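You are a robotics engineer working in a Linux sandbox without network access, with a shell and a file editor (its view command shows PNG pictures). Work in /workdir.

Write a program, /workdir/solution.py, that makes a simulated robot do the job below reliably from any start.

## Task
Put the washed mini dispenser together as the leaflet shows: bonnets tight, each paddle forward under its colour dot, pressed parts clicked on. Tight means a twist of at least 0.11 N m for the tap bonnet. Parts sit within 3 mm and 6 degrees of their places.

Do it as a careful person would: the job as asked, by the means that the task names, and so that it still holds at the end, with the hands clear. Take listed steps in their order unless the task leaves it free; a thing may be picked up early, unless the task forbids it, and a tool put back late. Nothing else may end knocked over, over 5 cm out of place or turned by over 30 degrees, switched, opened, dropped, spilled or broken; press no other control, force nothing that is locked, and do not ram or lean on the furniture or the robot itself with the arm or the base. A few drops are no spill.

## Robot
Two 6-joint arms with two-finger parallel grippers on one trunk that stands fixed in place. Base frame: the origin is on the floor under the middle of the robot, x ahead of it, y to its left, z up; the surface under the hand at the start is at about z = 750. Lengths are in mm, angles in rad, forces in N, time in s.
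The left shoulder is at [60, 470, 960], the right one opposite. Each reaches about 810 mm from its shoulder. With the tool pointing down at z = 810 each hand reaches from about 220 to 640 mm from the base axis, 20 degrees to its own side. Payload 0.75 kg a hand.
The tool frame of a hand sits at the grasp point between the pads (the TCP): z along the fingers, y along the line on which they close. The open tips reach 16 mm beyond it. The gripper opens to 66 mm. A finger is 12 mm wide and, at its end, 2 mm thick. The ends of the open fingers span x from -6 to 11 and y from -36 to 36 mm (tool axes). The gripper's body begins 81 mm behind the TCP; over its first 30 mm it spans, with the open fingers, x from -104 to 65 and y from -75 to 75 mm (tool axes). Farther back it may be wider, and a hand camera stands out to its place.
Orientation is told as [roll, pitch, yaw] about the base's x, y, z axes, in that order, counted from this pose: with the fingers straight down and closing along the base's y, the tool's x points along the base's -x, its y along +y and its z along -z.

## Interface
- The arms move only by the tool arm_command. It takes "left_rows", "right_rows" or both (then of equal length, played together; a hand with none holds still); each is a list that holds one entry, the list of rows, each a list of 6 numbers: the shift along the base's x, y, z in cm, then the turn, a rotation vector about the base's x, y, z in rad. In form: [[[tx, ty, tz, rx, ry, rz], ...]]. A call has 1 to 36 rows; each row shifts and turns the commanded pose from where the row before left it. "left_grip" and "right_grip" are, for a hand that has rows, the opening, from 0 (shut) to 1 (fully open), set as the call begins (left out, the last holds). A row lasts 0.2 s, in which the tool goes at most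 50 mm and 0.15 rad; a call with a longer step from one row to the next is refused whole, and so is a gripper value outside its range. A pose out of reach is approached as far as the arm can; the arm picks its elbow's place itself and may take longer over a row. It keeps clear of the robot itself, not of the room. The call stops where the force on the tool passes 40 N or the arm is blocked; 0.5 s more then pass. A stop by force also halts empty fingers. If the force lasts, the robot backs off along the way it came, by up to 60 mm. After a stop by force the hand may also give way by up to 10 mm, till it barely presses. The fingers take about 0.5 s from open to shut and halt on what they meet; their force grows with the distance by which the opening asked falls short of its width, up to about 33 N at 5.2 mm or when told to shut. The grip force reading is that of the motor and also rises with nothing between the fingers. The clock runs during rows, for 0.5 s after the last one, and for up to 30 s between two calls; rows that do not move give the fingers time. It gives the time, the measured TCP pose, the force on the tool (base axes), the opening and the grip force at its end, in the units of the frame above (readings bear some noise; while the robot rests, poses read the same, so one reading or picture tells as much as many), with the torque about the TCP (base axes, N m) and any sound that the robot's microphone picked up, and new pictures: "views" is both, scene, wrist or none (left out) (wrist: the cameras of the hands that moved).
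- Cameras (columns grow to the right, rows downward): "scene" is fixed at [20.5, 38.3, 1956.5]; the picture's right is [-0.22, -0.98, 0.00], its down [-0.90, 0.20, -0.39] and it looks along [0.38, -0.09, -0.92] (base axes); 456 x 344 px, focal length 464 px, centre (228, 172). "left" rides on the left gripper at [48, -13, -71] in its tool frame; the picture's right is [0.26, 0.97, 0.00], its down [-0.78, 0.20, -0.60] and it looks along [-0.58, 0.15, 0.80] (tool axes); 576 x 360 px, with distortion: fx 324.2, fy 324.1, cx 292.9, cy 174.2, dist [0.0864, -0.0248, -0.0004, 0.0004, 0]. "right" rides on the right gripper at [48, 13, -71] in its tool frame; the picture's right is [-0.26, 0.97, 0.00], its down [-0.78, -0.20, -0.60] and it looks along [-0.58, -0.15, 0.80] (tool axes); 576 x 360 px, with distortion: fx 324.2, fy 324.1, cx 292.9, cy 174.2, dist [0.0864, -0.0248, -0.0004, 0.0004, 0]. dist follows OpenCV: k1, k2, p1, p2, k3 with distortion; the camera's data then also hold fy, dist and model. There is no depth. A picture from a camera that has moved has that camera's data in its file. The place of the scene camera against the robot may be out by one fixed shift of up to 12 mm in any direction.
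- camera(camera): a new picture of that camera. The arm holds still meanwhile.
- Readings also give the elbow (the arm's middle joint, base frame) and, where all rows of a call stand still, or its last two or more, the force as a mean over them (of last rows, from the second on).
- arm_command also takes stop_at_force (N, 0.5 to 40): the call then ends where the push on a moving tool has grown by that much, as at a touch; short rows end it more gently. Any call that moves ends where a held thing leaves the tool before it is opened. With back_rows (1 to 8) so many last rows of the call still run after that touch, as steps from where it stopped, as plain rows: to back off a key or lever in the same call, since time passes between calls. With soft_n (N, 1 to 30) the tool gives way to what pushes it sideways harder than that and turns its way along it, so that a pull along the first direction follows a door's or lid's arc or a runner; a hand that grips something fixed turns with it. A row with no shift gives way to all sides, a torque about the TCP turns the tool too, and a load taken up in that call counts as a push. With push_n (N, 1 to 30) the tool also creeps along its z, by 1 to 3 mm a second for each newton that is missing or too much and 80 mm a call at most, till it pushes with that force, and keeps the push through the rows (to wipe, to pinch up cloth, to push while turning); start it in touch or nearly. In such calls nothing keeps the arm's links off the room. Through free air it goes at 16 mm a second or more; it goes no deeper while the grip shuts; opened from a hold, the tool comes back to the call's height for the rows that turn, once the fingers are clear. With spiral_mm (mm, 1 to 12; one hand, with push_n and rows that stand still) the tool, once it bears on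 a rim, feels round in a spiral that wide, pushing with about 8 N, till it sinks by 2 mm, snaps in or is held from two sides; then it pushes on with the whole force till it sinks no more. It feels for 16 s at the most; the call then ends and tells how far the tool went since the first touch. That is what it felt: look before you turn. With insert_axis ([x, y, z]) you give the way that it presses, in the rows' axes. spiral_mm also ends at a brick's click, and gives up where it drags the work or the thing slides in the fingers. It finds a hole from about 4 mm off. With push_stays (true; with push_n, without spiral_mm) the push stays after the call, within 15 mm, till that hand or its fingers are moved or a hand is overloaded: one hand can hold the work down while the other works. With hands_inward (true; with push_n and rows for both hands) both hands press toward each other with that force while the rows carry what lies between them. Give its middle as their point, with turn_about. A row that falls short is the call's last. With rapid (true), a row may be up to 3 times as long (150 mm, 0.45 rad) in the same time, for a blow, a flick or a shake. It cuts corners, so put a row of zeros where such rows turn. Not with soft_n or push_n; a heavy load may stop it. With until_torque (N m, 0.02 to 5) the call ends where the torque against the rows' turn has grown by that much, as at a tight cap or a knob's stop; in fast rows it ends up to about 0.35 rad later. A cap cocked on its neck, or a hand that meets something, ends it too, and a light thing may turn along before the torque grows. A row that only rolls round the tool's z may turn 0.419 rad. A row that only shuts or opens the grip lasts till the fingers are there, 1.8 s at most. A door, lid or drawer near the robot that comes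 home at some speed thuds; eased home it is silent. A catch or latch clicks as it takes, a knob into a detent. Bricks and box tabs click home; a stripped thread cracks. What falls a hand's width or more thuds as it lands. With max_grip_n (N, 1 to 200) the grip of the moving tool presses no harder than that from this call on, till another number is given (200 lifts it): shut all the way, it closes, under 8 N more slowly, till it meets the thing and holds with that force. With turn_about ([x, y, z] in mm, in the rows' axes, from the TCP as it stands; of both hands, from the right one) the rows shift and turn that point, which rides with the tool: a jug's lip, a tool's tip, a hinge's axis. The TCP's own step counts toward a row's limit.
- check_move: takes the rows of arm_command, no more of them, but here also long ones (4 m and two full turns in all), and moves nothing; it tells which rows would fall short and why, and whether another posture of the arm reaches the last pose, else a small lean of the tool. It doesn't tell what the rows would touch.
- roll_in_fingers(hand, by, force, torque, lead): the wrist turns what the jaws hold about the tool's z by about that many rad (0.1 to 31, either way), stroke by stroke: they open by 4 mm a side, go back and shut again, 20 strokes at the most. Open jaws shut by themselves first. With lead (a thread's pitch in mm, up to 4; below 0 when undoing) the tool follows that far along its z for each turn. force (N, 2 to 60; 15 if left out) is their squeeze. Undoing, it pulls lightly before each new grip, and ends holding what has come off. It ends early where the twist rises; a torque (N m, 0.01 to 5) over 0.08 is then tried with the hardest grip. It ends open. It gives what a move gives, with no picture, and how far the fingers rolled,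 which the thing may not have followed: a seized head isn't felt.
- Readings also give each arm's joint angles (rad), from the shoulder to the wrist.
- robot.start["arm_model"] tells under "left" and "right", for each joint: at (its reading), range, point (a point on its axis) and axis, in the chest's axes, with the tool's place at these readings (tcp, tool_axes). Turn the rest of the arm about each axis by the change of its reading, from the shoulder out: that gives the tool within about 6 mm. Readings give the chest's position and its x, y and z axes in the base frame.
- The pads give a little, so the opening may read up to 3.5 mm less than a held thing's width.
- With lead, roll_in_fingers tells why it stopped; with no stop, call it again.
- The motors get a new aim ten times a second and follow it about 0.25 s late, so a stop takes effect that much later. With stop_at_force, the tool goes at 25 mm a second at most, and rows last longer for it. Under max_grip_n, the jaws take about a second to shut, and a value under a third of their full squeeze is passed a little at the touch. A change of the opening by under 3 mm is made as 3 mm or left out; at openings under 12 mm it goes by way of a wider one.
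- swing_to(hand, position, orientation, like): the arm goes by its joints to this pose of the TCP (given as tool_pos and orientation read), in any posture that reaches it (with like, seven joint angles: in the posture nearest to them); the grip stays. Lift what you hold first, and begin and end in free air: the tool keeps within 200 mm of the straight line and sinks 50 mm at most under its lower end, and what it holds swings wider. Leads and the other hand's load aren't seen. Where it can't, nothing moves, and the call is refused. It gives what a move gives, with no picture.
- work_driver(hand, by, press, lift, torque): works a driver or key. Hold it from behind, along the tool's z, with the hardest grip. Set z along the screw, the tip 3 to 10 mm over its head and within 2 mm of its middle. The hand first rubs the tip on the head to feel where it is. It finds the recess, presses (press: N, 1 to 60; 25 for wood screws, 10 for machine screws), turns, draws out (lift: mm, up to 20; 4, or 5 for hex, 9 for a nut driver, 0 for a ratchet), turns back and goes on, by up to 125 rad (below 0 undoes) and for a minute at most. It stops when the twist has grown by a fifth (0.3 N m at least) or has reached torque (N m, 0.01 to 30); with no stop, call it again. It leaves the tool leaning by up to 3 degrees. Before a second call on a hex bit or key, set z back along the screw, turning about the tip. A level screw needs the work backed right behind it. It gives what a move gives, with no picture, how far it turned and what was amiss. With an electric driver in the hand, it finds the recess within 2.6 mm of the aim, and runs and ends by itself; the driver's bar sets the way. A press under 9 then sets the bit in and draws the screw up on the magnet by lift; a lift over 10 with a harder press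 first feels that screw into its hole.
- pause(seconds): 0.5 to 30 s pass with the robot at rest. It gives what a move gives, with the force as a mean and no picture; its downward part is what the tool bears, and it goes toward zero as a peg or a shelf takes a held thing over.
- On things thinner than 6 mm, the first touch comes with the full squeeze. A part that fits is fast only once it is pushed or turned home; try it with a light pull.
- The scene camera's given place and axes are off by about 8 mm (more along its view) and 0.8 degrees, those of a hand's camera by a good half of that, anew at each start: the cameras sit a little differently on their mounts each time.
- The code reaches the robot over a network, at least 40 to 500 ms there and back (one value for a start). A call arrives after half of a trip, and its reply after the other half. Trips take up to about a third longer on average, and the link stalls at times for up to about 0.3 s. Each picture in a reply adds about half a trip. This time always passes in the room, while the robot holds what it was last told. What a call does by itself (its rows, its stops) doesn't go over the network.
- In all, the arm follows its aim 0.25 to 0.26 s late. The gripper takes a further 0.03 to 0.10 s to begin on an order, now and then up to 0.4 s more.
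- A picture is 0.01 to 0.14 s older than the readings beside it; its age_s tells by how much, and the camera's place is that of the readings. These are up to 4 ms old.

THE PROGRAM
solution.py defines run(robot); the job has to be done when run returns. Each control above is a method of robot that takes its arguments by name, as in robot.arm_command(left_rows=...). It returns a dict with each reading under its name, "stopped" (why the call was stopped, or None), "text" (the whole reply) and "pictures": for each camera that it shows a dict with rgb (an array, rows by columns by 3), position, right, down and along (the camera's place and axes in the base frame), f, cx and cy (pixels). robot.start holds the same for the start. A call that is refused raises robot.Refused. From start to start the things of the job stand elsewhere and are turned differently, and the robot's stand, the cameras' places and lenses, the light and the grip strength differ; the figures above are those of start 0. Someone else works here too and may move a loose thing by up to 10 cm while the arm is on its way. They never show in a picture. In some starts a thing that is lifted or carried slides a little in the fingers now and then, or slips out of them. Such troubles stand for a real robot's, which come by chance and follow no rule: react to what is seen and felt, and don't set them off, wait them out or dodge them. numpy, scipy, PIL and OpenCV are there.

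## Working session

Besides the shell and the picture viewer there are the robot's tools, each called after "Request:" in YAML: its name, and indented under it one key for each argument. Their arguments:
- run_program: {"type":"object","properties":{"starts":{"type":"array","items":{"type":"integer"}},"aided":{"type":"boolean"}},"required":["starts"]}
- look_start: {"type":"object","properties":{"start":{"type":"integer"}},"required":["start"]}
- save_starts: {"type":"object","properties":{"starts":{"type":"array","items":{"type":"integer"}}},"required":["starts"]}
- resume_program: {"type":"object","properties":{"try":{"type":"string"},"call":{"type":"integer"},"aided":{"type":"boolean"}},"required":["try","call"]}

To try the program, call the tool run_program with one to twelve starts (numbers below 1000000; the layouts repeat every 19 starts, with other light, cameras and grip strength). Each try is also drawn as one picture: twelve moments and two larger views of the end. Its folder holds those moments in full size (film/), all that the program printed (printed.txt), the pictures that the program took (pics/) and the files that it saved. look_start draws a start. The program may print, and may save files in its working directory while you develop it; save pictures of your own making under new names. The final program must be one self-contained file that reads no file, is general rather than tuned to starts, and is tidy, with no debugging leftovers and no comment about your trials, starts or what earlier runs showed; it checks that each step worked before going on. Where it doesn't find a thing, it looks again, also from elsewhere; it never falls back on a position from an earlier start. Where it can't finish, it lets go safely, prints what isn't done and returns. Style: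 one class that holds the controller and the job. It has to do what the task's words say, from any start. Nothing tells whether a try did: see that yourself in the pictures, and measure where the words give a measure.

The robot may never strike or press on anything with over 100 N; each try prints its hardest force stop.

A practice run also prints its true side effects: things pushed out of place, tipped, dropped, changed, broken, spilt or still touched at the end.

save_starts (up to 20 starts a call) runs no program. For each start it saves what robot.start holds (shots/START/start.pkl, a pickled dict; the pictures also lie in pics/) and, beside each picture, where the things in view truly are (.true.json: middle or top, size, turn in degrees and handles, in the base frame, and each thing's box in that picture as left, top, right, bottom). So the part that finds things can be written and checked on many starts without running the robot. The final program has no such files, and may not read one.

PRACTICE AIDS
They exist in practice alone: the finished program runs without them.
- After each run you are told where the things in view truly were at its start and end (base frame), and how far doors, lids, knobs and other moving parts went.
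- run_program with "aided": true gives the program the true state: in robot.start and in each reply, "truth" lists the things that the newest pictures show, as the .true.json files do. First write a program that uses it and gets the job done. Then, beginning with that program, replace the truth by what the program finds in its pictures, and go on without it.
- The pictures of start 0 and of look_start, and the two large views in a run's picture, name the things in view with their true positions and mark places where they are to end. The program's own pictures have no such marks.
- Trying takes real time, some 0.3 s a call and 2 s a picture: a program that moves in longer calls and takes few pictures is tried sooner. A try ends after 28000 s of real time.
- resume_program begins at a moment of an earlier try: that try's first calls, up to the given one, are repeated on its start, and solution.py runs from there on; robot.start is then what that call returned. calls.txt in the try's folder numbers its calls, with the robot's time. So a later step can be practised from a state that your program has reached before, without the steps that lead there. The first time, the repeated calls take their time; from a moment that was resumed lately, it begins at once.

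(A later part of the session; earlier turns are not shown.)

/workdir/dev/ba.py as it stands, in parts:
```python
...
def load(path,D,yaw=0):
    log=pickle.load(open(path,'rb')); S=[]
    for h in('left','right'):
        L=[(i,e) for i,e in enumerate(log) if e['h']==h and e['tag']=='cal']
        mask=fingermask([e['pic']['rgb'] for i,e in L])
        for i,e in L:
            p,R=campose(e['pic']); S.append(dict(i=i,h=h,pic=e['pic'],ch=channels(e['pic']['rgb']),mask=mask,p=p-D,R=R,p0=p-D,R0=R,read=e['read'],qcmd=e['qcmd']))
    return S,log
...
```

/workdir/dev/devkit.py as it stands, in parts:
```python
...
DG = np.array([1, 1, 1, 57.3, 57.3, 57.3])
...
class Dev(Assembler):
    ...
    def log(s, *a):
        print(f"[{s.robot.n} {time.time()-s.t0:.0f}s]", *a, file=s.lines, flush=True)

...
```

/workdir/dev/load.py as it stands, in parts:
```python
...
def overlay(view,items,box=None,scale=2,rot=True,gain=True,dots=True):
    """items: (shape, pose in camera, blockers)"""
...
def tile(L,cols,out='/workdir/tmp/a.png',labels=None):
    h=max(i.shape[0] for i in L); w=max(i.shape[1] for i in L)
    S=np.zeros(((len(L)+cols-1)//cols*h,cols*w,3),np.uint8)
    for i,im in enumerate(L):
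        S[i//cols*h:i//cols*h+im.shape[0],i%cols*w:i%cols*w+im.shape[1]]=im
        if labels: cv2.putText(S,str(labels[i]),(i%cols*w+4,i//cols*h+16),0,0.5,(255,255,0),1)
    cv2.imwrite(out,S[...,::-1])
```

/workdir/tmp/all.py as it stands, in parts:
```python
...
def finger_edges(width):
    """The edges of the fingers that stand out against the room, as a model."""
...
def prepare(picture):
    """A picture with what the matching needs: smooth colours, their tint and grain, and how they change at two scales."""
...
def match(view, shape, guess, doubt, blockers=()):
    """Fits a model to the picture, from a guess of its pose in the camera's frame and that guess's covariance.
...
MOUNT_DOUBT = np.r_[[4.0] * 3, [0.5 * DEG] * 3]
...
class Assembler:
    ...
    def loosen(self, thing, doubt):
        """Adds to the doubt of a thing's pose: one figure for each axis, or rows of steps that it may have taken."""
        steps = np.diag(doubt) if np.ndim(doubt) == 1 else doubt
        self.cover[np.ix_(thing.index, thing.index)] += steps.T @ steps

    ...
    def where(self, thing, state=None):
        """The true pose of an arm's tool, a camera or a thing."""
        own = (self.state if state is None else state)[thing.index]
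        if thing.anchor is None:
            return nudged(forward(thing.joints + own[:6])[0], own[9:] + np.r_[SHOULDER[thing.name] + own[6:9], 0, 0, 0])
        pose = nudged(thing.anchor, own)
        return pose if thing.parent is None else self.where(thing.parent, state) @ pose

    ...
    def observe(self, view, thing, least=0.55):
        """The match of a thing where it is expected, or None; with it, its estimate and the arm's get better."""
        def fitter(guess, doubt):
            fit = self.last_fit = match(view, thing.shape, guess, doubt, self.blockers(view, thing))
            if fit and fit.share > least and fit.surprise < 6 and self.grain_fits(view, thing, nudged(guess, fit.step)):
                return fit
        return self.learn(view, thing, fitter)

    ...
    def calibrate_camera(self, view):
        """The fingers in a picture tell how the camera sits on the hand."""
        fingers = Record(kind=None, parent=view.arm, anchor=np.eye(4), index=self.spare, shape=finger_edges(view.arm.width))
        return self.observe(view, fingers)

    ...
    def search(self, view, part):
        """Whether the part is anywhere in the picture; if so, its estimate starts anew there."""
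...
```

```bash
cd /workdir; ls dev; for f in dev/ed.py dev/dry.py dev/dall.sh dev/s4.py dev/load.py dev/v.sh dev/s3.py dev/tt.py; do echo "=== $f"; cat $f; done
```

```text
b1.py
ba.py
ba0.pkl
ba11.pkl
c1.py
cal0.pkl
cp.py
crop.py
d1.py
d2.py
d3.py
d4.py
d5.py
d6.py
d7.py
d8.py
dall.sh
devkit.py
dist.py
dry.py
ed.py
edge.py
fing.py
g5.pkl
geo.py
k1.py
k2.py
k3.py
k4.py
k5.py
k6.py
k7.py
k8.py
k9.py
lag.py
lib0.py
load.py
m1.py
m10.py
m11.py
m12.py
m13.py
m2.py
m3.py
m4.py
m5.py
m9.py
mk.sh
s1.py
s2.py
s3.py
s4.py
s5.pkl
sfit.py
sheet.py
t1.py
t10.py
t11.py
t12.py
t13.py
t14.py
t15.py
t16.py
t17.py
t18.py
t19.py
t2.py
t20.py
t21.py
t22.py
t3.py
t4.py
t5.py
t6.py
t7.py
t8.py
t9.py
tr.py
tt.py
v.sh
v4.pkl
x1.py
x10.py
x11.py
x12.py
x2.py
x3.py
x4.py
x5.py
x6.py
x7.py
x8.py
x9.py
xc.py
xr.sh
=== dev/ed.py
def edit(f,*pairs):
    f='/workdir/'+f; s=open(f).read()
    for a,b in pairs:
        assert a in s,(f,a)
        s=s.replace(a,b)
    open(f,'w').write(s)
def between(f,a,b,new):
    f='/workdir/'+f; s=open(f).read(); i=s.index(a); k=s.index(b,i) if b else len(s)
    open(f,'w').write(s[:i]+new+s[k:])
=== dev/dry.py
# kinematic dry run: perfect arm, perfect sight
exec(open('/workdir/dev/load.py').read())
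import json
NAMES={'tank baffle':'baffle','bottle collar':'collar','bottle spike':'spike','air filter':'filter','drip pan':'pan','drip grille':'grille','tap plunger':'plunger','tap spring':'spring','tap bonnet':'bonnet','red paddle':'red paddle','blue paddle':'blue paddle'}
NOMINAL=[('pan',(62,-295)),('grille',(-24,-295)),('plunger',(-158,-183)),('plunger',(-96,-183)),('spring',(-158,-233)),('spring',(-96,-233)),('bonnet',(-158,-289)),('bonnet',(-96,-289)),('red paddle',(-106,-347)),('blue paddle',(-106,-407)),('collar',(-100,250)),('baffle',(40,240)),('spike',(-105,385)),('filter',(5,375))]
class Fake:
    Refused=Exception
    def __init__(s,n): s.start=pickle.load(open(f'/workdir/shots/{n}/start.pkl','rb'))
class Dry(Assembler):
    verbose=False
    def __init__(s,n,shift=(0,0)):
        super().__init__(Fake(n)); s.calls=0; s.rows=0; s.reply=dict(s.reply); s.seen={}
        T=[]
        for f in glob.glob(f'/workdir/shots/{n}/pics/*.true.json'):
            t=json.load(open(f)); t=t if isinstance(t,list) else t['things']
            T+=[u for u in t if not any(u['name']==v['name'] and norm(np.subtract(u['centre'],v['centre']))<5 for v in T)]
        d=[t for t in T if t['name']=='mini dispenser'][0]; sh=np.r_[shift,0]
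        s.D=frame(np.r_[d['centre'][:2],TABLE]+sh)@spun((d['yaw']+90)*DEG)
        for p in s.parts:
            c=[t for t in T if NAMES.get(t['name'])==p.name]
            if c:
                t=c[0]; T.remove(t); pose=frame(np.r_[t['centre'][:2],TRAY_FLOOR+p.kind.floor]+sh)@spun((t['yaw']+90)*DEG)
                if 'paddle' in p.name: pose=pose@frame((19.5,0,0))
            else:
                for nm,xy in NOMINAL:
                    pose=frame(s.D[:3,3]+[*xy,4+p.kind.floor])
                    if nm==p.name and all(norm(pose[:2,3]-q[:2,3])>25 for q in s.seen.values()): break
            s.seen[p.number]=pose
    def log(s,*a):
        if s.verbose: print('   ',*a)
    def state_of(s,*a): pass
    def true(s,*a): return ''
    def checkpoint(s,*a): pass
    def take_view(s,arm): return Record(arm=arm,tint=np.zeros((2,2,2)),smooth=np.arange(12.).reshape(2,2,3))
    def snap(s,arm,grip=None):
        if grip is not None: arm.width=grip
        s.calls+=1; return s.take_view(arm)
    def observe(s,view,thing,*a,**k): return True
    def track(s,*a,**k): return True
    def review(s,view,things): return []
    def shown(s,*a): return 0
    def spot_dispenser(s,view): s.put(s.dispenser,s.D,np.ones(6)); return True
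    def search(s,view,part): s.put(part,s.seen[part.number],np.ones(6)); return True
    def adapt(s,*a): pass
    def send(s,arm,steps,grip=None,**o):
        s.calls+=1; s.rows+=len(steps); a=np.array(steps); assert norm(a[:,:3],axis=1).max()<50 and norm(a[:,3:],axis=1).max()<.15
        if getattr(s,'part',None): s.reply[arm.name+'_torque']=[0,0,.4*(s.misfit(*s.part)[2]<0.01 and grip==0)]
        if grip is not None:
            near=[p for p in s.parts if p.anchor is not None and norm(carried(s.where(p),[p.kind.hold,p.kind.hold*[-1,-1,1]])-carried(s.where(arm),PINCH),axis=1).min()<9]
            arm.width=max(grip,max(p.kind.width for p in near)-1 if near else 0)
        return True
    def follow(s,arm,path,force=None,**o):
        r=super().follow(arm,path,force,**o); arm.joints=np.array(path[-1]); return r
    def screw(s,part,seat):
        s.reply['stopped']=None; s.reply['right_torque']=s.reply['left_torque']=[0,0,0]; s.part=(part,seat); super().screw(part,seat); s.part=None
    def release(s,arm,part,base=None):
        r=super().release(arm,part,base)
        if part.name in('baffle','spring') and base is not None: part.anchor[2,3]-=8
        return r
    def steer(s,arm,point,place,force=None,**o):
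        for _ in range(3):
            q=arm.joints.copy(); q[FINE]+=np.linalg.solve(s.leverage(arm,q,point)[:,FINE],place-carried(s.where(arm),point)); arm.joints=q
        s.calls+=1; s.rows+=6
        if force is not None and force[2]<-15: s.fast=True
        return True
=== dev/dall.sh
#!/bin/bash
# dry runs of these layouts, two at a time
cd /workdir; echo "$@" | tr ' ' '\n' | xargs -P2 -I{} sh -c 'timeout 500 python3 dev/d1.py {} > tmp/dry/{}.txt 2>&1'
for n in "$@"; do echo $n $(grep -m1 "FAILED\|FINISHED\|Error" tmp/dry/$n.txt) $(tail -1 tmp/dry/$n.txt | cut -c1-15) $(grep " spot " tmp/dry/$n.txt | grep -v grille | cut -c10- | tr -d ' ' ) G $(grep "plan right grille" tmp/dry/$n.txt | tail -1 | cut -c23-50); done
=== dev/s4.py
# s4.py RUN idx,.. : finger edges drawn
exec(open('/workdir/dev/load.py').read())
log=pickle.load(open(f'/workdir/runs/{sys.argv[1]}/log.pkl','rb')); P=log['pics']
L=[];idx=[int(a) for a in sys.argv[2].split(',')]
for i in idx:
    p=P[i]; v=prepare(p['pic']); T=inv(p['cam'])@p['tool']
    f=match(v,finger_edges(p['width']),T,np.diag(np.r_[3,3,3,.01,.01,.01]**2))
    print(i,p['width'],inv(T)[:3,3],f and (f.share,f.step*DG))
    v.rgb=255*(v.rgb/255)**0.6
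    L.append(overlay(v,[(finger_edges(p['width']),T,())],scale=1.3))
tile(L,2,labels=idx)
=== dev/load.py
import sys,glob,pickle,time,os
os.environ.setdefault('OMP_NUM_THREADS','1')
sys.path.insert(0,'/workdir/dev')
SRC=''.join(open(f).read() for f in sorted(glob.glob('/workdir/src/[a-y]_*.py')))
open('/workdir/tmp/all.py','w').write(SRC)
exec(compile(SRC,'/workdir/tmp/all.py','exec'))
np.set_printoptions(linewidth=200,suppress=True,precision=2)
DG=np.array([1,1,1,57.3,57.3,57.3])
def overlay(view,items,box=None,scale=2,rot=True,gain=True,dots=True):
    """items: (shape, pose in camera, blockers)"""
    im=view.rgb.copy()
    if box is None: box=(0,0,576,360)
    x0,y0,x1,y1=[int(v) for v in box]; x0=max(x0,0);y0=max(y0,0)
    im=im[y0:y1,x0:x1]
    if gain: im=255*np.clip(im/np.percentile(im,99.7),0,1)**0.85
    fr=view.free[y0:y1,x0:x1]; im[(fr==0)&(cv2.dilate(fr,np.ones((3,3)))>0)]=(255,160,0)
    im=cv2.resize(im.astype(np.uint8),None,fx=scale,fy=scale,interpolation=cv2.INTER_CUBIC)
    for sh,T,bl in items:
        P,_=outline(view,sh,T,bl,count=900,spacing=max(7/scale,1.2))
        for u in project(view,P): cv2.circle(im,np.int32(((u-[x0,y0]+.5)*scale-.5)*16),13,(255,0,255),-1,cv2.LINE_AA,4)
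    return np.ascontiguousarray(im[::-1,::-1]) if rot else im
def zoom(view,sh,T,bl=(),size=380,pad=1.25,show=True):
    u=project(view,carried(T,sh.points)); c=(u.min(0)+u.max(0))/2; h=max((u.max(0)-u.min(0)).max()/2*pad,14)
    return overlay(view,[(sh,T,bl)] if show else [],(*(c-h),*(c+h)),size/(2*h))
def tile(L,cols,out='/workdir/tmp/a.png',labels=None):
    h=max(i.shape[0] for i in L); w=max(i.shape[1] for i in L)
    S=np.zeros(((len(L)+cols-1)//cols*h,cols*w,3),np.uint8)
    for i,im in enumerate(L):
        S[i//cols*h:i//cols*h+im.shape[0],i%cols*w:i%cols*w+im.shape[1]]=im
        if labels: cv2.putText(S,str(labels[i]),(i%cols*w+4,i//cols*h+16),0,0.5,(255,255,0),1)
    cv2.imwrite(out,S[...,::-1])
=== dev/v.sh
#!/bin/bash
# v.sh RUN [from-pattern] : compact log
sed -n "/${2:-.}/,\$p" /workdir/runs/$1/dev.txt | cut -c1-230 | sed 's/  */ /g; s/\[ /[/g; s/ \]/]/g; s/ [0-9]*s\]/]/' | grep -v "${3:-dispenser OK}"
=== dev/s3.py
# s3.py RUN idx,idx,... [cols] [zoomname] : pictures with the fitted models drawn
exec(open('/workdir/dev/load.py').read())
log=pickle.load(open(f'/workdir/runs/{sys.argv[1]}/log.pkl','rb')); P=log['pics']
idx=[int(a) for a in sys.argv[2].split(',')] if ':' not in sys.argv[2] else list(range(*[int(a) for a in sys.argv[2].split(':')]))
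cols=int(sys.argv[3]) if len(sys.argv)>3 else 2
zn=sys.argv[4] if len(sys.argv)>4 else None
DM=dispenser_model(); L=[]; lab=[]
for i in idx:
    p=P[i]; v=prepare(p['pic'])
    items=[(KINDS[n].pinched if T[2,3]<135 and n=='plunger' else KINDS[n].shape if n in KINDS else DM,T,()) for n,ok,T in p['fits'] if n!='fingers']
    if zn:
        for n,ok,T in p['fits']:
            if n==zn: L+=[zoom(v,KINDS[n].shape,T,size=300,pad=1.5,show=False),zoom(v,KINDS[n].shape,T,size=300,pad=1.5)]; lab+=[f"{i} n{p['n']}",ok]; break
    else: L.append(overlay(v,items,scale=1 if len(idx)>2 else 1.5)); lab.append(f"{i} n{p['n']}")
tile(L,cols,labels=lab)
=== dev/tt.py
# tt.py RUN name[,name] : changes of the truth
import pickle,sys,numpy as np
log=pickle.load(open(f'/workdir/runs/{sys.argv[1]}/log.pkl','rb')); last={}
a,b=(int(x) for x in sys.argv[3].split(':')) if len(sys.argv)>3 else (0,9999)
for c in log['calls']:
    for name in sys.argv[2].split(','):
        k=[(t['centre'],t.get('yaw'),t.get('tilt'),t.get('foot_top_z')) for t in c['reply'].get('truth') or [] if name in t['name']]
        if k and last.get(name)!=k:
            if a<=c['n']<=b: print(c['n'],name,str(k).replace('.0',''),'tool',np.round(c['reply']['right_tool_pos']),c['reply']['right_gripper_width'])
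            last[name]=k
```

```bash
cd /workdir; ls shots | tr '\n' ' '; cat > dev/c2.py <<'E'
exec(open('/workdir/dev/load.py').read())
class Fake:
    def __init__(s,st): s.start=st
def starts():
    for n in list(range(19))+list(range(200,220)):
        if os.path.exists(f'/workdir/shots/{n}/start.pkl'): yield n,pickle.load(open(f'/workdir/shots/{n}/start.pkl','rb'))
    for n in range(100,108): yield n,pickle.load(open(f'/workdir/runs/032_start{n}/log.pkl','rb'))['start']
for n,st in starts():
    for h in ('left','right'):
        out=[]
        for clip in (0,0.6,0.8,1.0):
            j=Assembler(Fake(st)); arm=getattr(j,h); p=dict(st['pictures'][h])
            t=cv2.threshold(cv2.cvtColor(p['rgb'],cv2.COLOR_RGB2GRAY),0,255,cv2.THRESH_OTSU)[0]
            p['rgb']=np.maximum(p['rgb'],clip*t)
            v=prepare(p); v.arm=arm
            f=j.calibrate_camera(v) or j.last_fit
            out.append((f.share,j.state[arm.camera.index][:3].copy()))
        print(n,h[0],int(t),*[f'{s:.2f} {x}' if i==0 else f'| {s:.2f} {norm(x-out[0][1]):.1f}' for i,(s,x) in enumerate(out)])
E
python3 dev/c2.py
```

```text
0 1 10 11 12 13 14 15 16 17 18 2 200 201 202 203 204 205 206 207 208 209 210 211 212 213 214 215 216 217 218 219 3 4 5 6 7 8 9 0 l 75 1.00 [-7.09  1.49  2.17] | 1.00 0.2 | 0.99 0.4 | 0.98 0.6
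0 r 68 0.99 [2.19 0.12 2.8 ] | 0.96 0.2 | 0.95 0.4 | 0.92 0.5
1 l 76 1.00 [-0.35 -1.    3.07] | 0.99 0.1 | 0.94 0.3 | 0.88 0.4
1 r 99 0.99 [ 3.22  0.91 -7.13] | 1.00 0.3 | 0.99 0.6 | 0.92 0.9
2 l 95 1.00 [ 4.39 -0.5  -6.9 ] | 0.99 0.3 | 0.84 0.6 | 0.66 0.9
2 r 76 0.99 [ 3.42  1.43 -2.1 ] | 0.86 0.4 | 0.76 1.0 | 0.64 1.5
3 l 82 1.00 [-0.08 -1.3  -5.04] | 1.00 0.3 | 0.98 0.6 | 0.85 0.5
3 r 67 1.00 [-1.95  4.51  0.75] | 0.97 0.3 | 0.94 0.5 | 0.82 0.6
4 l 67 1.00 [ 1.45  3.5  -3.49] | 0.99 0.2 | 0.98 0.3 | 0.96 0.4
4 r 75 1.00 [-3.96 -2.19 -1.21] | 0.98 0.2 | 0.97 0.4 | 0.93 0.6
5 l 65 1.00 [-2.82  1.75  3.88] | 1.00 0.1 | 0.99 0.3 | 0.96 0.4
5 r 76 1.00 [-4.42  0.01  8.33] | 0.96 0.2 | 0.92 0.3 | 0.84 0.5
6 l 72 0.99 [ 7.28 -0.48 -5.22] | 0.98 0.2 | 0.97 0.4 | 0.95 0.7
6 r 71 0.91 [-5.14 -8.17  7.9 ] | 0.98 2.9 | 0.97 3.0 | 0.93 3.2
7 l 74 1.00 [ 4.1  -1.14  1.86] | 0.97 0.3 | 0.97 0.8 | 0.88 1.3
7 r 60 0.98 [-3.64  3.36  4.07] | 0.98 0.2 | 0.90 0.4 | 0.68 0.3
8 l 84 1.00 [-0.17  1.79 -5.1 ] | 1.00 0.2 | 1.00 0.5 | 0.99 0.9
8 r 78 0.99 [-4.   -1.35  6.16] | 0.99 0.4 | 0.93 0.8 | 0.78 1.2
9 l 75 0.99 [-4.39 -0.61  9.58] | 0.97 0.2 | 0.89 0.5 | 0.88 0.8
9 r 63 0.99 [2.07 0.5  3.98] | 0.89 0.4 | 0.80 0.5 | 0.76 0.7
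10 l 92 1.00 [-2.99  0.21 -5.1 ] | 1.00 0.2 | 1.00 0.5 | 0.94 0.7
10 r 81 1.00 [ 6.54  2.37 -2.59] | 0.98 0.2 | 0.96 0.4 | 0.84 0.5
11 l 73 1.00 [ 0.76 -3.64  1.75] | 1.00 0.2 | 0.97 0.3 | 0.94 0.5
11 r 59 0.98 [-1.87 -0.89 -4.21] | 0.97 0.3 | 0.92 0.5 | 0.79 0.7
12 l 71 1.00 [ 4.33 -1.44 -1.48] | 1.00 0.3 | 0.98 0.6 | 0.98 1.0
12 r 66 1.00 [-6.42  1.61  3.79] | 1.00 0.3 | 1.00 0.5 | 0.85 0.6
13 l 66 1.00 [2.61 0.74 0.48] | 1.00 0.3 | 0.99 0.5 | 0.95 0.8
13 r 85 0.94 [-3.81 -2.29  2.89] | 0.78 6.3 | 0.73 6.4 | 0.67 6.3
14 l 82 1.00 [3.86 1.23 0.28] | 0.99 0.2 | 0.98 0.5 | 0.92 0.6
14 r 97 1.00 [-0.56  2.72 -6.28] | 0.98 0.3 | 0.94 0.6 | 0.88 0.8
15 l 58 0.99 [-0.84 -3.37 -2.96] | 0.99 0.2 | 0.97 0.5 | 0.93 0.8
15 r 71 0.99 [-6.24 -2.22  9.97] | 0.97 0.3 | 0.95 0.7 | 0.91 1.0
16 l 71 1.00 [-1.3  -0.55  3.39] | 0.97 0.3 | 0.89 0.4 | 0.86 0.6
16 r 69 1.00 [-0.84 -5.59  6.63] | 0.88 0.3 | 0.85 0.6 | 0.73 0.8
17 l 79 1.00 [ 2.5  -3.65 -2.07] | 0.97 0.3 | 0.94 0.5 | 0.89 0.7
17 r 70 0.97 [-2.9   1.38  1.15] | 0.94 0.4 | 0.88 0.5 | 0.80 0.7
18 l 71 1.00 [-2.69  4.14  1.07] | 1.00 0.2 | 1.00 0.5 | 0.98 0.7
18 r 73 0.99 [-4.01  3.72 -1.17] | 0.94 0.3 | 0.86 0.6 | 0.76 0.8
200 l 58 1.00 [ 6.89 -0.84  2.64] | 0.99 0.3 | 0.95 0.7 | 0.93 1.1
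200 r 62 0.97 [-3.19  5.17 -0.74] | 0.94 0.4 | 0.86 0.8 | 0.65 0.7
201 l 53 1.00 [-2.05  0.08 -9.96] | 1.00 0.2 | 0.98 0.6 | 0.94 1.1
201 r 77 0.99 [ 3.03 -0.17  0.84] | 0.97 0.3 | 0.89 0.6 | 0.69 0.7
202 l 72 1.00 [ 6.05  0.94 -2.52] | 0.99 0.4 | 0.97 0.7 | 0.92 1.0
202 r 58 1.00 [-2.55  1.83 -1.01] | 1.00 0.4 | 0.95 0.7 | 0.81 0.8
203 l 85 1.00 [-6.52 -3.72  4.97] | 0.96 0.3 | 0.91 0.4 | 0.64 0.6
203 r 66 1.00 [-1.08 -2.38  4.23] | 0.96 0.3 | 0.91 0.6 | 0.85 0.9
204 l 75 1.00 [-1.6   0.48  5.17] | 1.00 0.2 | 1.00 0.5 | 0.97 0.8
204 r 73 0.99 [ 2.64  1.99 -4.74] | 0.99 0.2 | 0.99 0.5 | 0.93 0.7
205 l 73 1.00 [-7.57  2.94  2.51] | 1.00 0.1 | 0.98 0.3 | 0.94 0.4
205 r 62 0.98 [-2.42 -0.75 -0.15] | 0.86 0.2 | 0.81 0.4 | 0.76 0.5
206 l 75 0.99 [5.47 4.8  1.96] | 0.89 0.4 | 0.85 0.7 | 0.78 1.0
206 r 65 0.98 [ 0.78 -0.45  0.74] | 0.88 0.3 | 0.80 0.5 | 0.71 0.8
207 l 84 1.00 [-0.35 -0.03  3.38] | 0.96 0.2 | 0.94 0.4 | 0.92 0.5
207 r 68 0.98 [ 4.08  6.17 -7.16] | 0.94 0.5 | 0.83 1.2 | 0.68 1.7
208 l 86 1.00 [ 7.3  -2.72 -1.79] | 0.99 0.2 | 0.99 0.3 | 0.95 0.5
208 r 74 0.99 [ 3.14 -0.47 -1.94] | 0.94 0.4 | 0.74 0.3 | 0.59 0.5
209 l 91 1.00 [-2.89 -4.94  0.85] | 0.99 0.2 | 0.98 0.4 | 0.96 0.6
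209 r 90 0.97 [-2.43  0.83  5.37] | 0.94 0.2 | 0.92 0.5 | 0.73 0.4
210 l 73 1.00 [-3.01  0.67  0.24] | 1.00 0.2 | 0.98 0.4 | 0.93 0.6
210 r 70 1.00 [-4.25  2.29 -0.11] | 1.00 0.3 | 0.99 0.6 | 0.95 0.9
211 l 73 1.00 [-7.53  1.93 11.68] | 1.00 0.2 | 0.98 0.4 | 0.88 0.6
211 r 79 0.99 [-4.24 -1.95 -0.7 ] | 0.96 0.3 | 0.91 0.4 | 0.82 0.5
212 l 75 0.99 [-5.22  1.82  5.24] | 0.97 0.3 | 0.90 0.8 | 0.72 0.9
212 r 93 0.99 [-1.72  2.29 -1.35] | 0.94 0.6 | 0.67 0.5 | 0.57 0.8
213 l 64 1.00 [ 3.09 -2.27 -4.7 ] | 0.99 0.2 | 0.98 0.5 | 0.94 0.7
213 r 88 0.97 [ 2.91  1.04 -1.76] | 0.88 0.2 | 0.79 0.4 | 0.76 0.6
214 l 64 0.99 [1.25 1.99 1.32] | 0.99 0.2 | 0.96 0.4 | 0.94 0.6
214 r 73 0.98 [1.19 5.08 0.03] | 0.93 0.4 | 0.80 0.7 | 0.71 1.2
215 l 65 1.00 [ 3.11 -4.92  0.59] | 1.00 0.2 | 0.99 0.4 | 0.98 0.6
215 r 66 1.00 [-0.26 -3.2   7.38] | 0.99 0.2 | 0.94 0.3 | 0.84 0.4
216 l 66 1.00 [-1.19  1.71 -0.33] | 1.00 0.2 | 0.99 0.4 | 0.94 0.6
216 r 63 0.95 [-1.35 -3.15  1.65] | 0.76 11.6 | 0.70 12.0 | 0.68 9.3
217 l 69 1.00 [1.7  4.22 6.1 ] | 1.00 0.3 | 0.96 0.7 | 0.86 1.1
217 r 72 1.00 [-1.27  1.53 -6.33] | 0.99 0.3 | 0.96 0.6 | 0.83 0.7
218 l 78 0.99 [-1.1  -0.85 -2.92] | 0.96 0.2 | 0.94 0.4 | 0.89 0.6
218 r 73 0.98 [ 0.33  1.39 -3.88] | 0.98 0.3 | 0.94 0.6 | 0.76 0.8
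219 l 90 0.99 [-1.52  5.76 -0.23] | 0.92 0.4 | 0.80 0.7 | 0.70 1.2
219 r 65 0.99 [-0.54  1.11  0.69] | 0.91 0.4 | 0.84 0.7 | 0.79 1.2
100 l 86 1.00 [-4.21 -0.36  3.51] | 1.00 0.1 | 0.96 0.3 | 0.91 0.4
100 r 91 0.99 [ 2.97 -0.39 -4.93] | 0.90 0.5 | 0.80 0.9 | 0.67 1.3
101 l 75 1.00 [-0.73  4.02  1.58] | 1.00 0.3 | 0.99 0.5 | 0.96 0.7
101 r 81 1.00 [-2.74 -1.5   6.33] | 0.96 0.4 | 0.93 0.7 | 0.81 0.9
102 l 75 1.00 [-0.53 -2.08 -0.35] | 1.00 0.2 | 0.97 0.4 | 0.97 0.6
102 r 66 0.93 [-3.18 -0.26  3.89] | 0.83 8.7 | 0.67 8.8 | 0.62 11.5
103 l 88 1.00 [-1.08  1.08 -4.06] | 0.99 0.2 | 0.98 0.4 | 0.87 0.4
103 r 85 1.00 [ 1.06  2.47 -3.39] | 0.96 0.2 | 0.90 0.4 | 0.77 0.6
104 l 92 0.99 [-0.01  2.31 -0.01] | 0.92 0.2 | 0.92 0.4 | 0.89 0.6
104 r 66 0.99 [-0.94 -4.8  -5.12] | 0.97 0.3 | 0.89 0.4 | 0.70 0.5
105 l 87 1.00 [ 2.25 -2.12  2.52] | 0.98 0.2 | 0.96 0.5 | 0.94 0.8
105 r 83 0.98 [-6.41 -0.22  4.22] | 0.94 0.2 | 0.91 0.4 | 0.81 0.5
106 l 71 1.00 [-4.77  0.77  9.58] | 0.97 0.4 | 0.87 0.7 | 0.79 0.9
106 r 70 0.99 [ 2.31 -3.32  0.65] | 0.93 0.2 | 0.83 0.3 | 0.79 0.5
107 l 70 1.00 [-1.33 -0.82  2.19] | 0.98 0.2 | 0.98 0.3 | 0.97 0.4
107 r 59 0.98 [ 3.94 -4.42 -5.43] | 0.95 0.6 | 0.77 0.9 | 0.63 1.2
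```

```bash
cd /workdir; cat > dev/c3.py <<'E'
exec(open('/workdir/dev/c2.py').read().split('for n,st in starts')[0])
L=[];lab=[]
for n,st in starts():
    if n not in (6,13,216,102): continue
    for clip in (0,0.6):
        j=Assembler(Fake(st)); arm=j.right; p=dict(st['pictures']['right'])
        t=cv2.threshold(cv2.cvtColor(p['rgb'],cv2.COLOR_RGB2GRAY),0,255,cv2.THRESH_OTSU)[0]
        v0=prepare(p); v0.arm=arm
        p['rgb']=np.maximum(p['rgb'],clip*t)
        v=prepare(p); v.arm=arm
        f=j.calibrate_camera(v) or j.last_fit
        T=inv(j.where(arm.camera))@j.where(arm)
        g=match(v0,finger_edges(arm.width),T,np.diag(np.r_[.5,.5,.5,.003,.003,.003]**2))
        print(n,clip,f.share,j.state[arm.camera.index]*DG,g.share,g.step*DG)
        v0.rgb=255*(v0.rgb/255)**0.6
        L.append(overlay(v0,[(finger_edges(arm.width),T,())],scale=1.3)); lab.append(f'{n} {clip}')
tile(L,2,labels=lab)
E
python3 dev/c3.py
```

```text
6 0 0.9121338912133892 [-5.14 -8.17  7.9   0.17  0.44 -0.55] 0.9913793103448276 [-0.68 -0.57  2.29 -0.11  0.06 -0.28]
6 0.6 0.9827586206896551 [-4.56 -7.18  5.24  0.05  0.59 -0.26] 0.9913793103448276 [-0.01  0.09 -0.19 -0.04 -0.   -0.  ]
13 0 0.9427312775330396 [-3.81 -2.29  2.89  0.41  0.27  0.25] 0.9427312775330396 [-0.    0.01 -0.01 -0.01  0.03  0.01]
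13 0.6 0.7783251231527094 [-2.59  0.38 -2.68  0.33  0.47  0.92] 0.8137254901960784 [-0.08  0.07 -0.11 -0.03  0.08 -0.02]
216 0 0.9490740740740741 [-1.35 -3.15  1.65 -0.41  0.34 -1.58] 0.9537037037037037 [ 0.02 -0.01  0.02 -0.04 -0.09  0.02]
216 0.6 0.7569060773480663 [ 1.13  3.23 -7.67  0.18  0.33  0.11] 0.9787234042553191 [ 0.63  0.54 -2.02 -0.04 -0.16  0.21]
102 0 0.9344978165938864 [-3.18 -0.26  3.89 -0.52  0.35 -1.07] 0.9344978165938864 [ 0.01 -0.01  0.02 -0.04 -0.07  0.01]
102 0.6 0.8282828282828283 [-1.37  4.59 -3.08 -0.07  0.3   0.16] 0.9698492462311558 [ 0.01  0.11 -0.29 -0.04 -0.03 -0.01]
```

View /workdir/tmp/a.png

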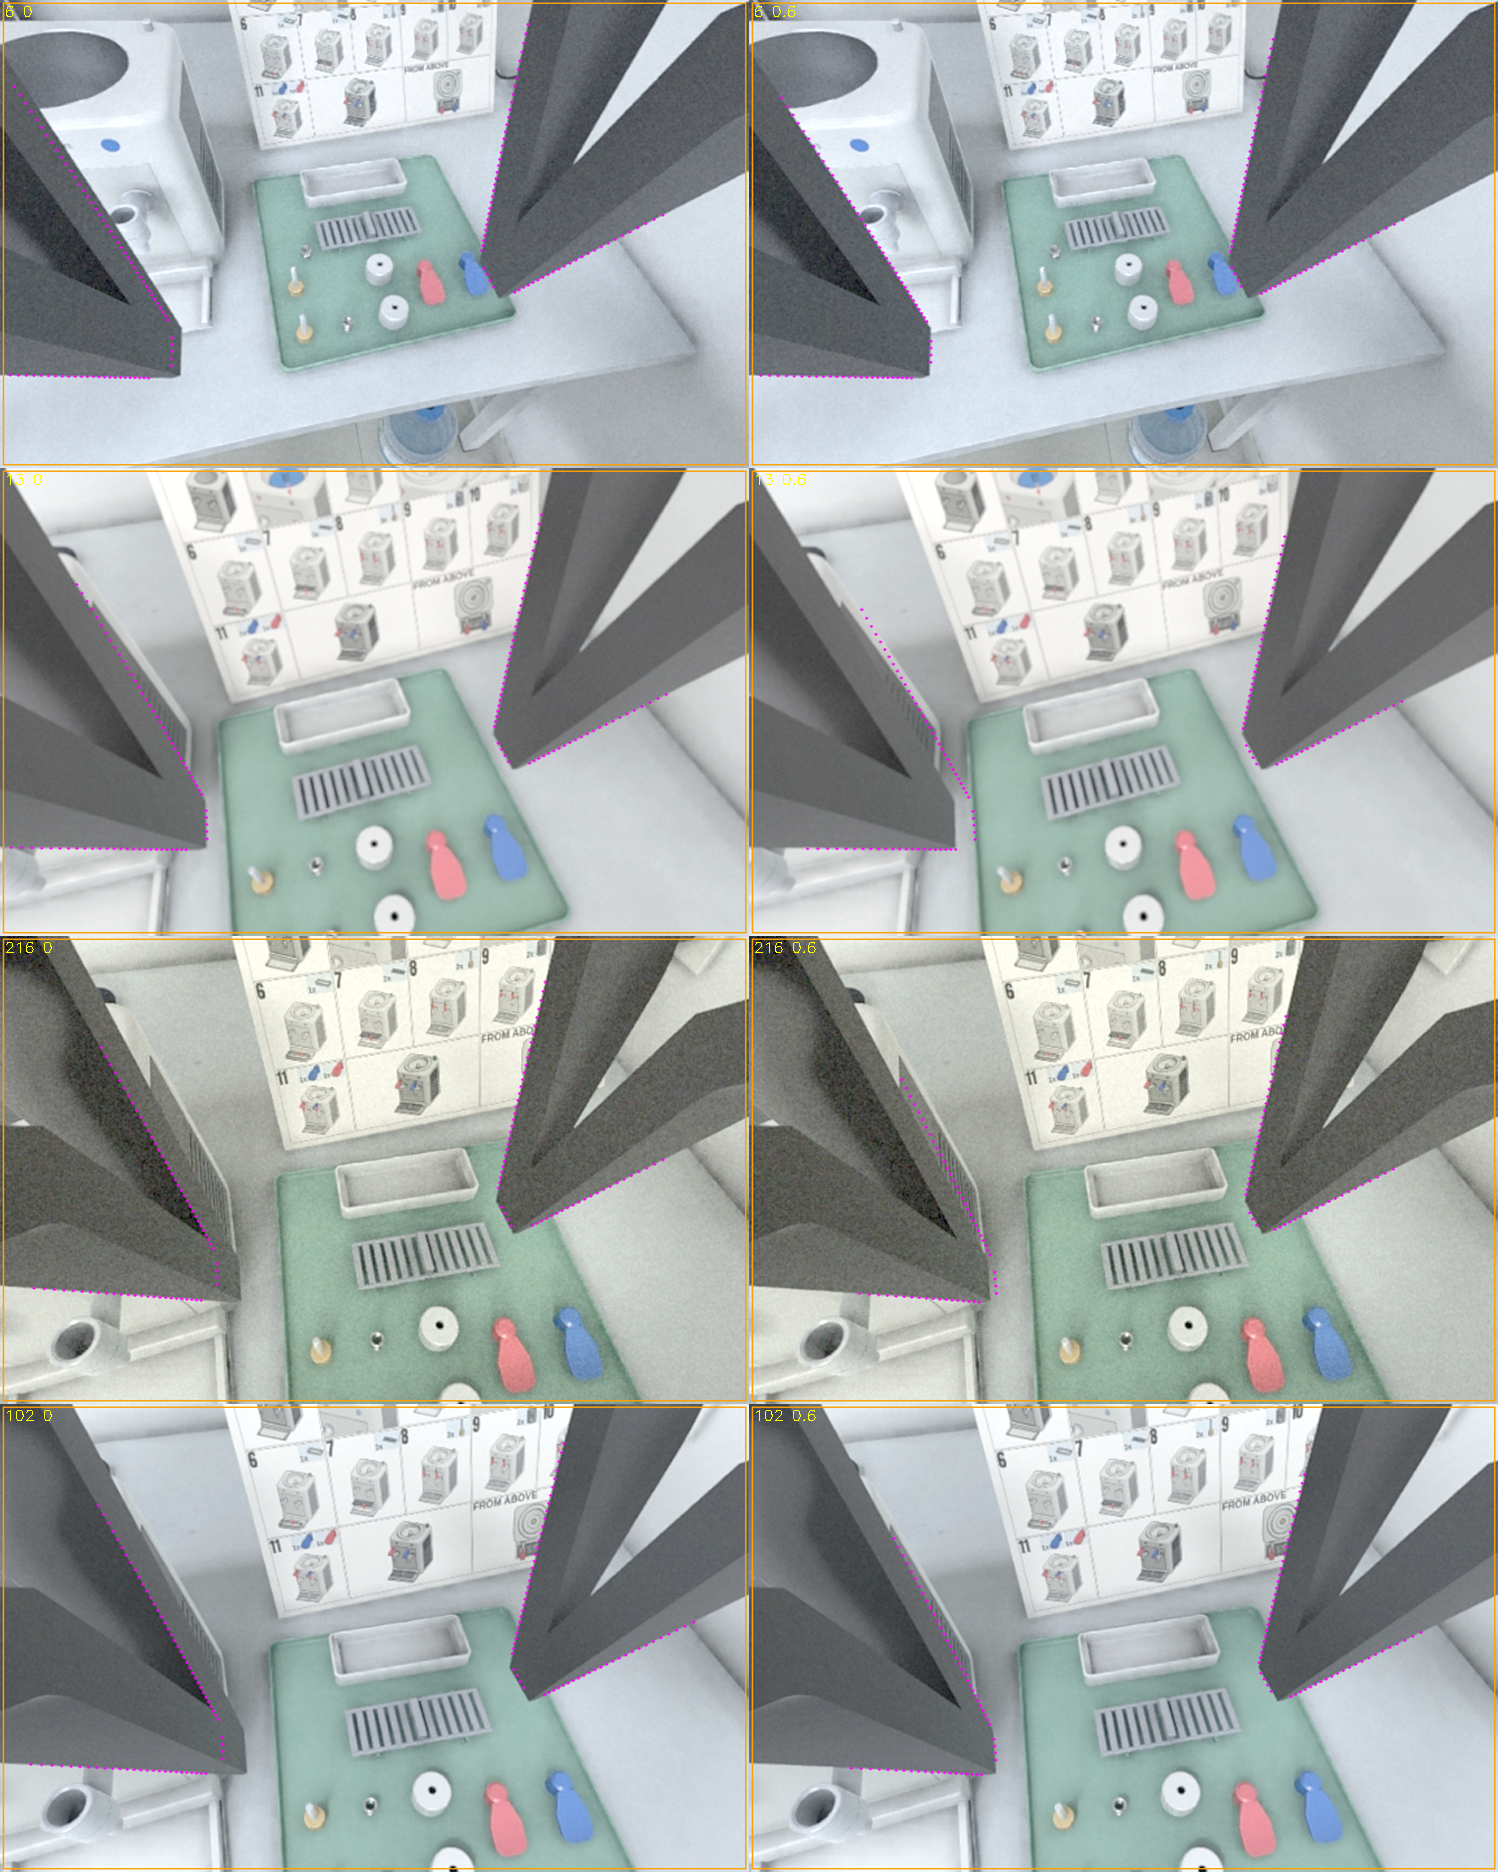

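```bash
cd /workdir; grep -h "at grasp" runs/032_start*/dev.txt | sed 's/.*at grasp//' | tr -d '[]' | awk '{printf "%.1f/%.1f ", sqrt($1*$1+$2*$2), $3}'; echo; echo; grep -h "] width" runs/032_start*/dev.txt | sed 's/.*width//' | tr '\n' ';'; echo; echo; for n in 100 101 102 103 104 105 106 107; do echo -n "$n: "; python3 - <<E
import re
last={}
tag=''
for l in open('/workdir/runs/032_start$n/dev.txt'):
    if 'STEP' in l: tag=l.split('STEP')[1].split()[0]
    m=re.search(r'pic (\d+) \w+ dispenser (OK|NO) (None|share ([\d.]+) n (\d+))',l)
    if m:
        k=int(m[1]); cur=(m[2],m[4],m[5],tag)
        if k not in last or (last[k][0]=='NO' and (m[2]=='OK' or (m[4] or '0')>(last[k][1] or '0'))): last[k]=cur
print(len(last),' '.join(f"s{v[3]}:{v[1]}/{v[2]}" for k,v in last.items() if v[0]=='NO'))
E
done
```

```text
0.6/-0.4 0.4/-0.9 0.8/0.7 0.9/-0.5 0.6/0.9 0.6/-0.7 0.8/-1.2 0.4/-0.0 0.3/-0.8 0.7/0.4 1.0/-0.1 1.7/0.8 0.0/-0.1 0.7/1.0 0.2/-1.4 0.3/-0.8 0.7/-1.1 0.9/-1.7 0.3/-1.0 0.7/0.9 0.7/0.0 0.3/2.1 1.3/0.7 0.3/-1.5 0.4/-0.3 0.1/0.4 0.3/-0.8 1.2/2.6 0.5/2.9 0.8/-0.9 0.7/1.1 0.8/-0.6 0.9/-1.1 0.7/-0.9 0.5/-0.3 0.4/-0.6 0.7/-0.9 0.4/-0.9 2.2/0.5 3.8/-2.7 3.3/-4.9 2.8/-5.5 1.0/-0.3 0.9/-1.6 0.8/-0.1 0.9/1.2 0.6/0.4 0.5/-0.0 1.0/0.3 0.8/-0.4 0.2/1.1 0.2/0.1 0.5/1.3 0.2/0.2 0.6/-0.8 0.5/1.1 0.6/-0.0 1.0/-0.9 0.6/-0.5 0.3/0.8 0.2/0.5 0.7/0.5 1.0/-1.2 1.0/-1.1 0.2/0.5 0.9/-0.1 0.6/-0.2 0.8/0.6 0.3/0.7 0.8/0.9 0.8/1.4 0.7/0.5 0.8/-1.4 0.6/0.3 1.5/1.1 0.6/0.5 0.5/1.1 0.9/-0.1 1.1/1.6 0.3/-0.8 0.9/-0.4 1.3/2.3 0.3/-0.3 0.2/0.7 0.7/0.8 0.9/0.3 0.8/-2.9 0.8/-0.8 0.9/-0.3 0.4/-1.1 0.6/0.1 2.3/-7.4 0.2/-0.3 0.5/-1.0 0.6/0.2 0.5/0.1 0.3/-1.1 0.6/0.2 0.9/-1.1 0.9/1.2 0.9/-0.1 0.6/-1.1 1.3/1.6 0.4/-1.0 1.9/-0.1 1.9/1.7 0.3/1.1 0.4/0.0 1.8/0.4 

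 16.5 33.2; 16.5 32.9; 18.8 33.0; 15.5 32.6; 15.8 33.3; 18.5 32.8; 18.5 32.7; 1.9 33.1; 1.9 33.1; 6.8 33.2; 6.8 32.3; 2.8 32.6; 2.6 33.4; 13.2 8.5; 13.2 7.8; 13.4 8.9; 13.2 8.0; 0.0 0.0; 16.4 32.8; 16.4 33.1; 18.7 32.9; 18.7 32.6; 18.7 33.4; 18.7 32.8; 15.3 32.7; 15.9 33.3; 18.5 33.0; 18.7 33.3; 1.8 32.7; 6.8 33.6; 6.8 33.3; 6.8 33.1; 6.8 33.1; 2.6 32.6; 2.6 33.3; 13.5 9.8; 13.3 9.7; 31.5 26.6; 31.5 24.0; 1.0 16.7; 0.0 23.7; 19.0 0.1; 16.5 32.8; 16.5 33.3; 18.8 33.3; 18.8 33.3; 18.8 33.2; 18.8 32.9; 18.8 32.9; 18.8 33.2; 18.8 33.8; 16.6 32.3; 16.6 32.8; 18.9 33.4; 18.9 33.1; 15.7 32.9; 15.7 33.3; 18.6 32.7; 18.6 33.2; 1.9 33.0; 6.7 33.2; 16.5 34.0; 16.5 33.6; 18.5 33.4; 15.5 33.1; 15.5 33.3; 18.5 32.7; 18.5 33.2; 2.0 33.6; 16.5 33.1; 16.5 32.9; 18.8 33.2; 18.8 33.3; 15.5 32.8; 15.7 32.2; 18.3 32.4; 16.4 29.7; 16.4 29.9; 18.9 30.2; 18.9 30.1; 15.5 30.0; 15.8 29.9; 18.6 30.0; 18.6 30.6; 1.9 30.2; 6.8 30.0; 6.8 29.5; 7.8 30.0; 6.8 30.4; 7.8 30.8; 6.8 29.9; 6.8 30.3; 16.4 32.7; 16.4 33.0; 18.7 33.0; 18.7 33.0; 15.2 32.9; 15.6 33.1; 18.3 33.1; 18.7 33.2; 2.0 32.5; 6.6 33.5; 2.7 33.3; 2.7 33.2; 13.3 9.1; 13.3 9.5; 32.4 26.3; 32.0 25.2; 31.6 24.7;

100: 46 s0:None/None s1:None/None s1:None/None s1:None/None s2:None/None s2:None/None s2:None/None s3:None/None s3:None/None s3:None/None s4:None/None s4:None/None s4:None/None s4:None/None s5:None/None s5:None/None s5:None/None
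101: 84 s0:None/None s0:None/None s1:None/None s1:None/None s1:None/None s1:None/None s1:None/None s2:None/None s2:None/None s2:None/None s3:None/None s3:None/None s3:None/None s4:None/None s4:None/None s4:None/None s4:None/None s5:None/None s5:None/None s5:None/None s5:None/None s5:None/None s5:None/None s5:None/None s5:None/None s5:None/None s5:None/None s5:None/None s10:None/None
102: 12 s0:None/None
103: 33 s1:None/None s1:None/None s1:None/None s2:None/None s2:None/None s2:None/None s3:None/None s3:None/None s3:None/None s4:None/None s4:None/None s4:None/None s4:None/None
104: 21 s0:None/None s1:None/None s1:None/None s1:None/None s2:None/None s2:None/None s2:None/None s3:None/None s3:None/None s3:None/None
105: 18 s0:None/None s0:None/None s1:None/None s1:None/None s1:None/None s2:None/None s2:None/None s2:None/None
106: 42 s0:None/None s1:None/None s1:None/None s1:None/None s2:None/None s2:None/None s2:None/None s3:None/None s3:None/None s3:None/None s4:None/None s4:None/None s4:None/None s4:None/None s5:None/None s5:None/None s5:None/None s5:None/None s5:None/None s5:None/None s5:None/None s5:None/None s5:None/None s5:None/None s5:None/None s5:None/None s5:None/None s5:None/None s5:None/None s5:None/None s5:None/None
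107: 80 s1:None/None s1:None/None s1:None/None s2:None/None s2:None/None s2:None/None s3:None/None s3:None/None s3:None/None s4:None/None s4:None/None s4:None/None s4:None/None s5:None/None s5:None/None s5:None/None s10:None/None s11:0.65/85 s11:0.36/137
```

```bash
cd /workdir; cp -r src src_ctx11_before; cat > dev/c4.py <<'E'
exec(open('/workdir/dev/c2.py').read().split('for n,st in starts')[0])
for n in range(100,108):
    log=pickle.load(open(f'/workdir/runs/032_start{n}/log.pkl','rb')); st=log['start']
    for h in ('left','right'):
        P=[p for p in log['pics'] if p['h']==h and p['width']>65.5][1:9:2]
        out=[]
        for p in P:
            j=Assembler(Fake(st)); arm=getattr(j,h); first=st['pictures'][h]
            rgb=np.maximum(first['rgb'],p['pic']['rgb'])
            t=cv2.threshold(rgb[...,1],0,255,cv2.THRESH_OTSU)[0]
            fingers = Record(kind=None, parent=arm, anchor=np.eye(4), index=j.spare, shape=finger_edges(arm.width)); sh=[]
            for floor in (0.6*t,0):
                v=prepare({**first,'rgb':np.maximum(rgb,floor)}); v.arm=arm
                j.loosen(arm.camera,MOUNT_DOUBT/4)
                sh.append((j.observe(v,fingers) or j.last_fit).share)
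            out.append(f'{sh[0]:.2f} {sh[1]:.2f} {j.state[arm.camera.index][:3].round(1)}')
        print(n,h[0],' | '.join(out))
E
python3 dev/c4.py
```

```text
100 l 1.00 1.00 [-4.2 -0.4  3.5] | 1.00 1.00 [-4.2 -0.4  3.5] | 1.00 1.00 [-4.2 -0.4  3.5] | 1.00 1.00 [-4.2 -0.4  3.5]
100 r 0.99 1.00 [ 2.8 -0.4 -4.9] | 0.99 1.00 [ 2.9 -0.4 -5. ] | 0.98 1.00 [ 2.8 -0.3 -5. ] | 1.00 1.00 [ 2.9 -0.2 -4.9]
101 l 1.00 1.00 [-0.7  4.   1.5] | 0.99 1.00 [-0.7  4.   1.6] | 1.00 1.00 [-0.8  4.   1.5] | 0.99 1.00 [-0.8  4.   1.5]
101 r 1.00 1.00 [-2.7 -1.5  6.3] | 1.00 1.00 [-2.7 -1.5  6.3] | 0.99 1.00 [-2.8 -1.5  6.3] | 1.00 1.00 [-2.8 -1.5  6.3]
102 l 1.00 1.00 [-0.5 -2.1 -0.4] | 1.00 1.00 [-0.6 -2.2 -0.4] | 1.00 1.00 [-0.6 -2.1 -0.3] | 1.00 1.00 [-0.6 -2.2 -0.3]
102 r 0.98 0.99 [-1.5  4.4 -2.8] | 0.99 0.99 [-1.5  4.4 -2.8] | 0.94 0.99 [-1.5  4.4 -2.9] | 0.97 0.99 [-1.5  4.4 -2.9]
103 l 0.99 1.00 [-1.2  1.  -4.1] | 1.00 1.00 [-1.2  1.  -4.1] | 0.99 1.00 [-1.2  1.  -4.1] | 0.99 1.00 [-1.2  1.  -4.1]
103 r 0.98 1.00 [ 1.   2.5 -3.4] | 0.99 1.00 [ 1.1  2.5 -3.4] | 0.99 1.00 [ 1.   2.5 -3.4] | 0.98 1.00 [ 1.   2.6 -3.4]
104 l 1.00 1.00 [-0.   2.2 -0. ] | 0.93 1.00 [-0.1  2.3 -0. ] | 1.00 1.00 [-0.   2.3 -0.1] | 1.00 1.00 [-0.1  2.3 -0.1]
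104 r 1.00 1.00 [-0.9 -4.9 -5.1] | 1.00 1.00 [-1.  -4.9 -5.1] | 0.99 1.00 [-0.9 -4.9 -5.2] | 0.99 1.00 [-1.  -4.8 -5.2]
105 l 1.00 1.00 [ 2.2 -2.1  2.5] | 1.00 1.00 [ 2.2 -2.1  2.5] | 1.00 1.00 [ 2.2 -2.1  2.5] | 1.00 1.00 [ 2.3 -2.1  2.5]
105 r 1.00 1.00 [-6.4 -0.2  4.3] | 0.97 0.98 [-6.5 -0.2  4.1] | 0.97 0.98 [-6.4 -0.2  4.2] | 0.97 0.99 [-6.4 -0.2  4.2]
106 l 0.98 1.00 [-4.8  0.8  9.6] | 0.98 1.00 [-4.8  0.6  9.6] | 1.00 1.00 [-4.8  0.7  9.6] | 0.94 0.94 [-4.9  0.9  9.4]
106 r 1.00 1.00 [ 2.3 -3.4  0.6] | 1.00 1.00 [ 2.3 -3.3  0.6] | 0.99 1.00 [ 2.3 -3.4  0.6] | 1.00 1.00 [ 2.3 -3.4  0.6]
107 l 1.00 1.00 [-1.3 -0.8  2.2] | 0.98 1.00 [-1.3 -0.8  2.2] | 1.00 1.00 [-1.4 -0.8  2.1] | 1.00 1.00 [-1.4 -0.8  2.2]
107 r 0.99 0.99 [ 4.  -4.6 -5.2] | 1.00 1.00 [ 4.  -4.5 -5.3] | 0.98 1.00 [ 4.  -4.6 -5.3] | 0.98 0.99 [ 3.9 -4.6 -5.4]
```

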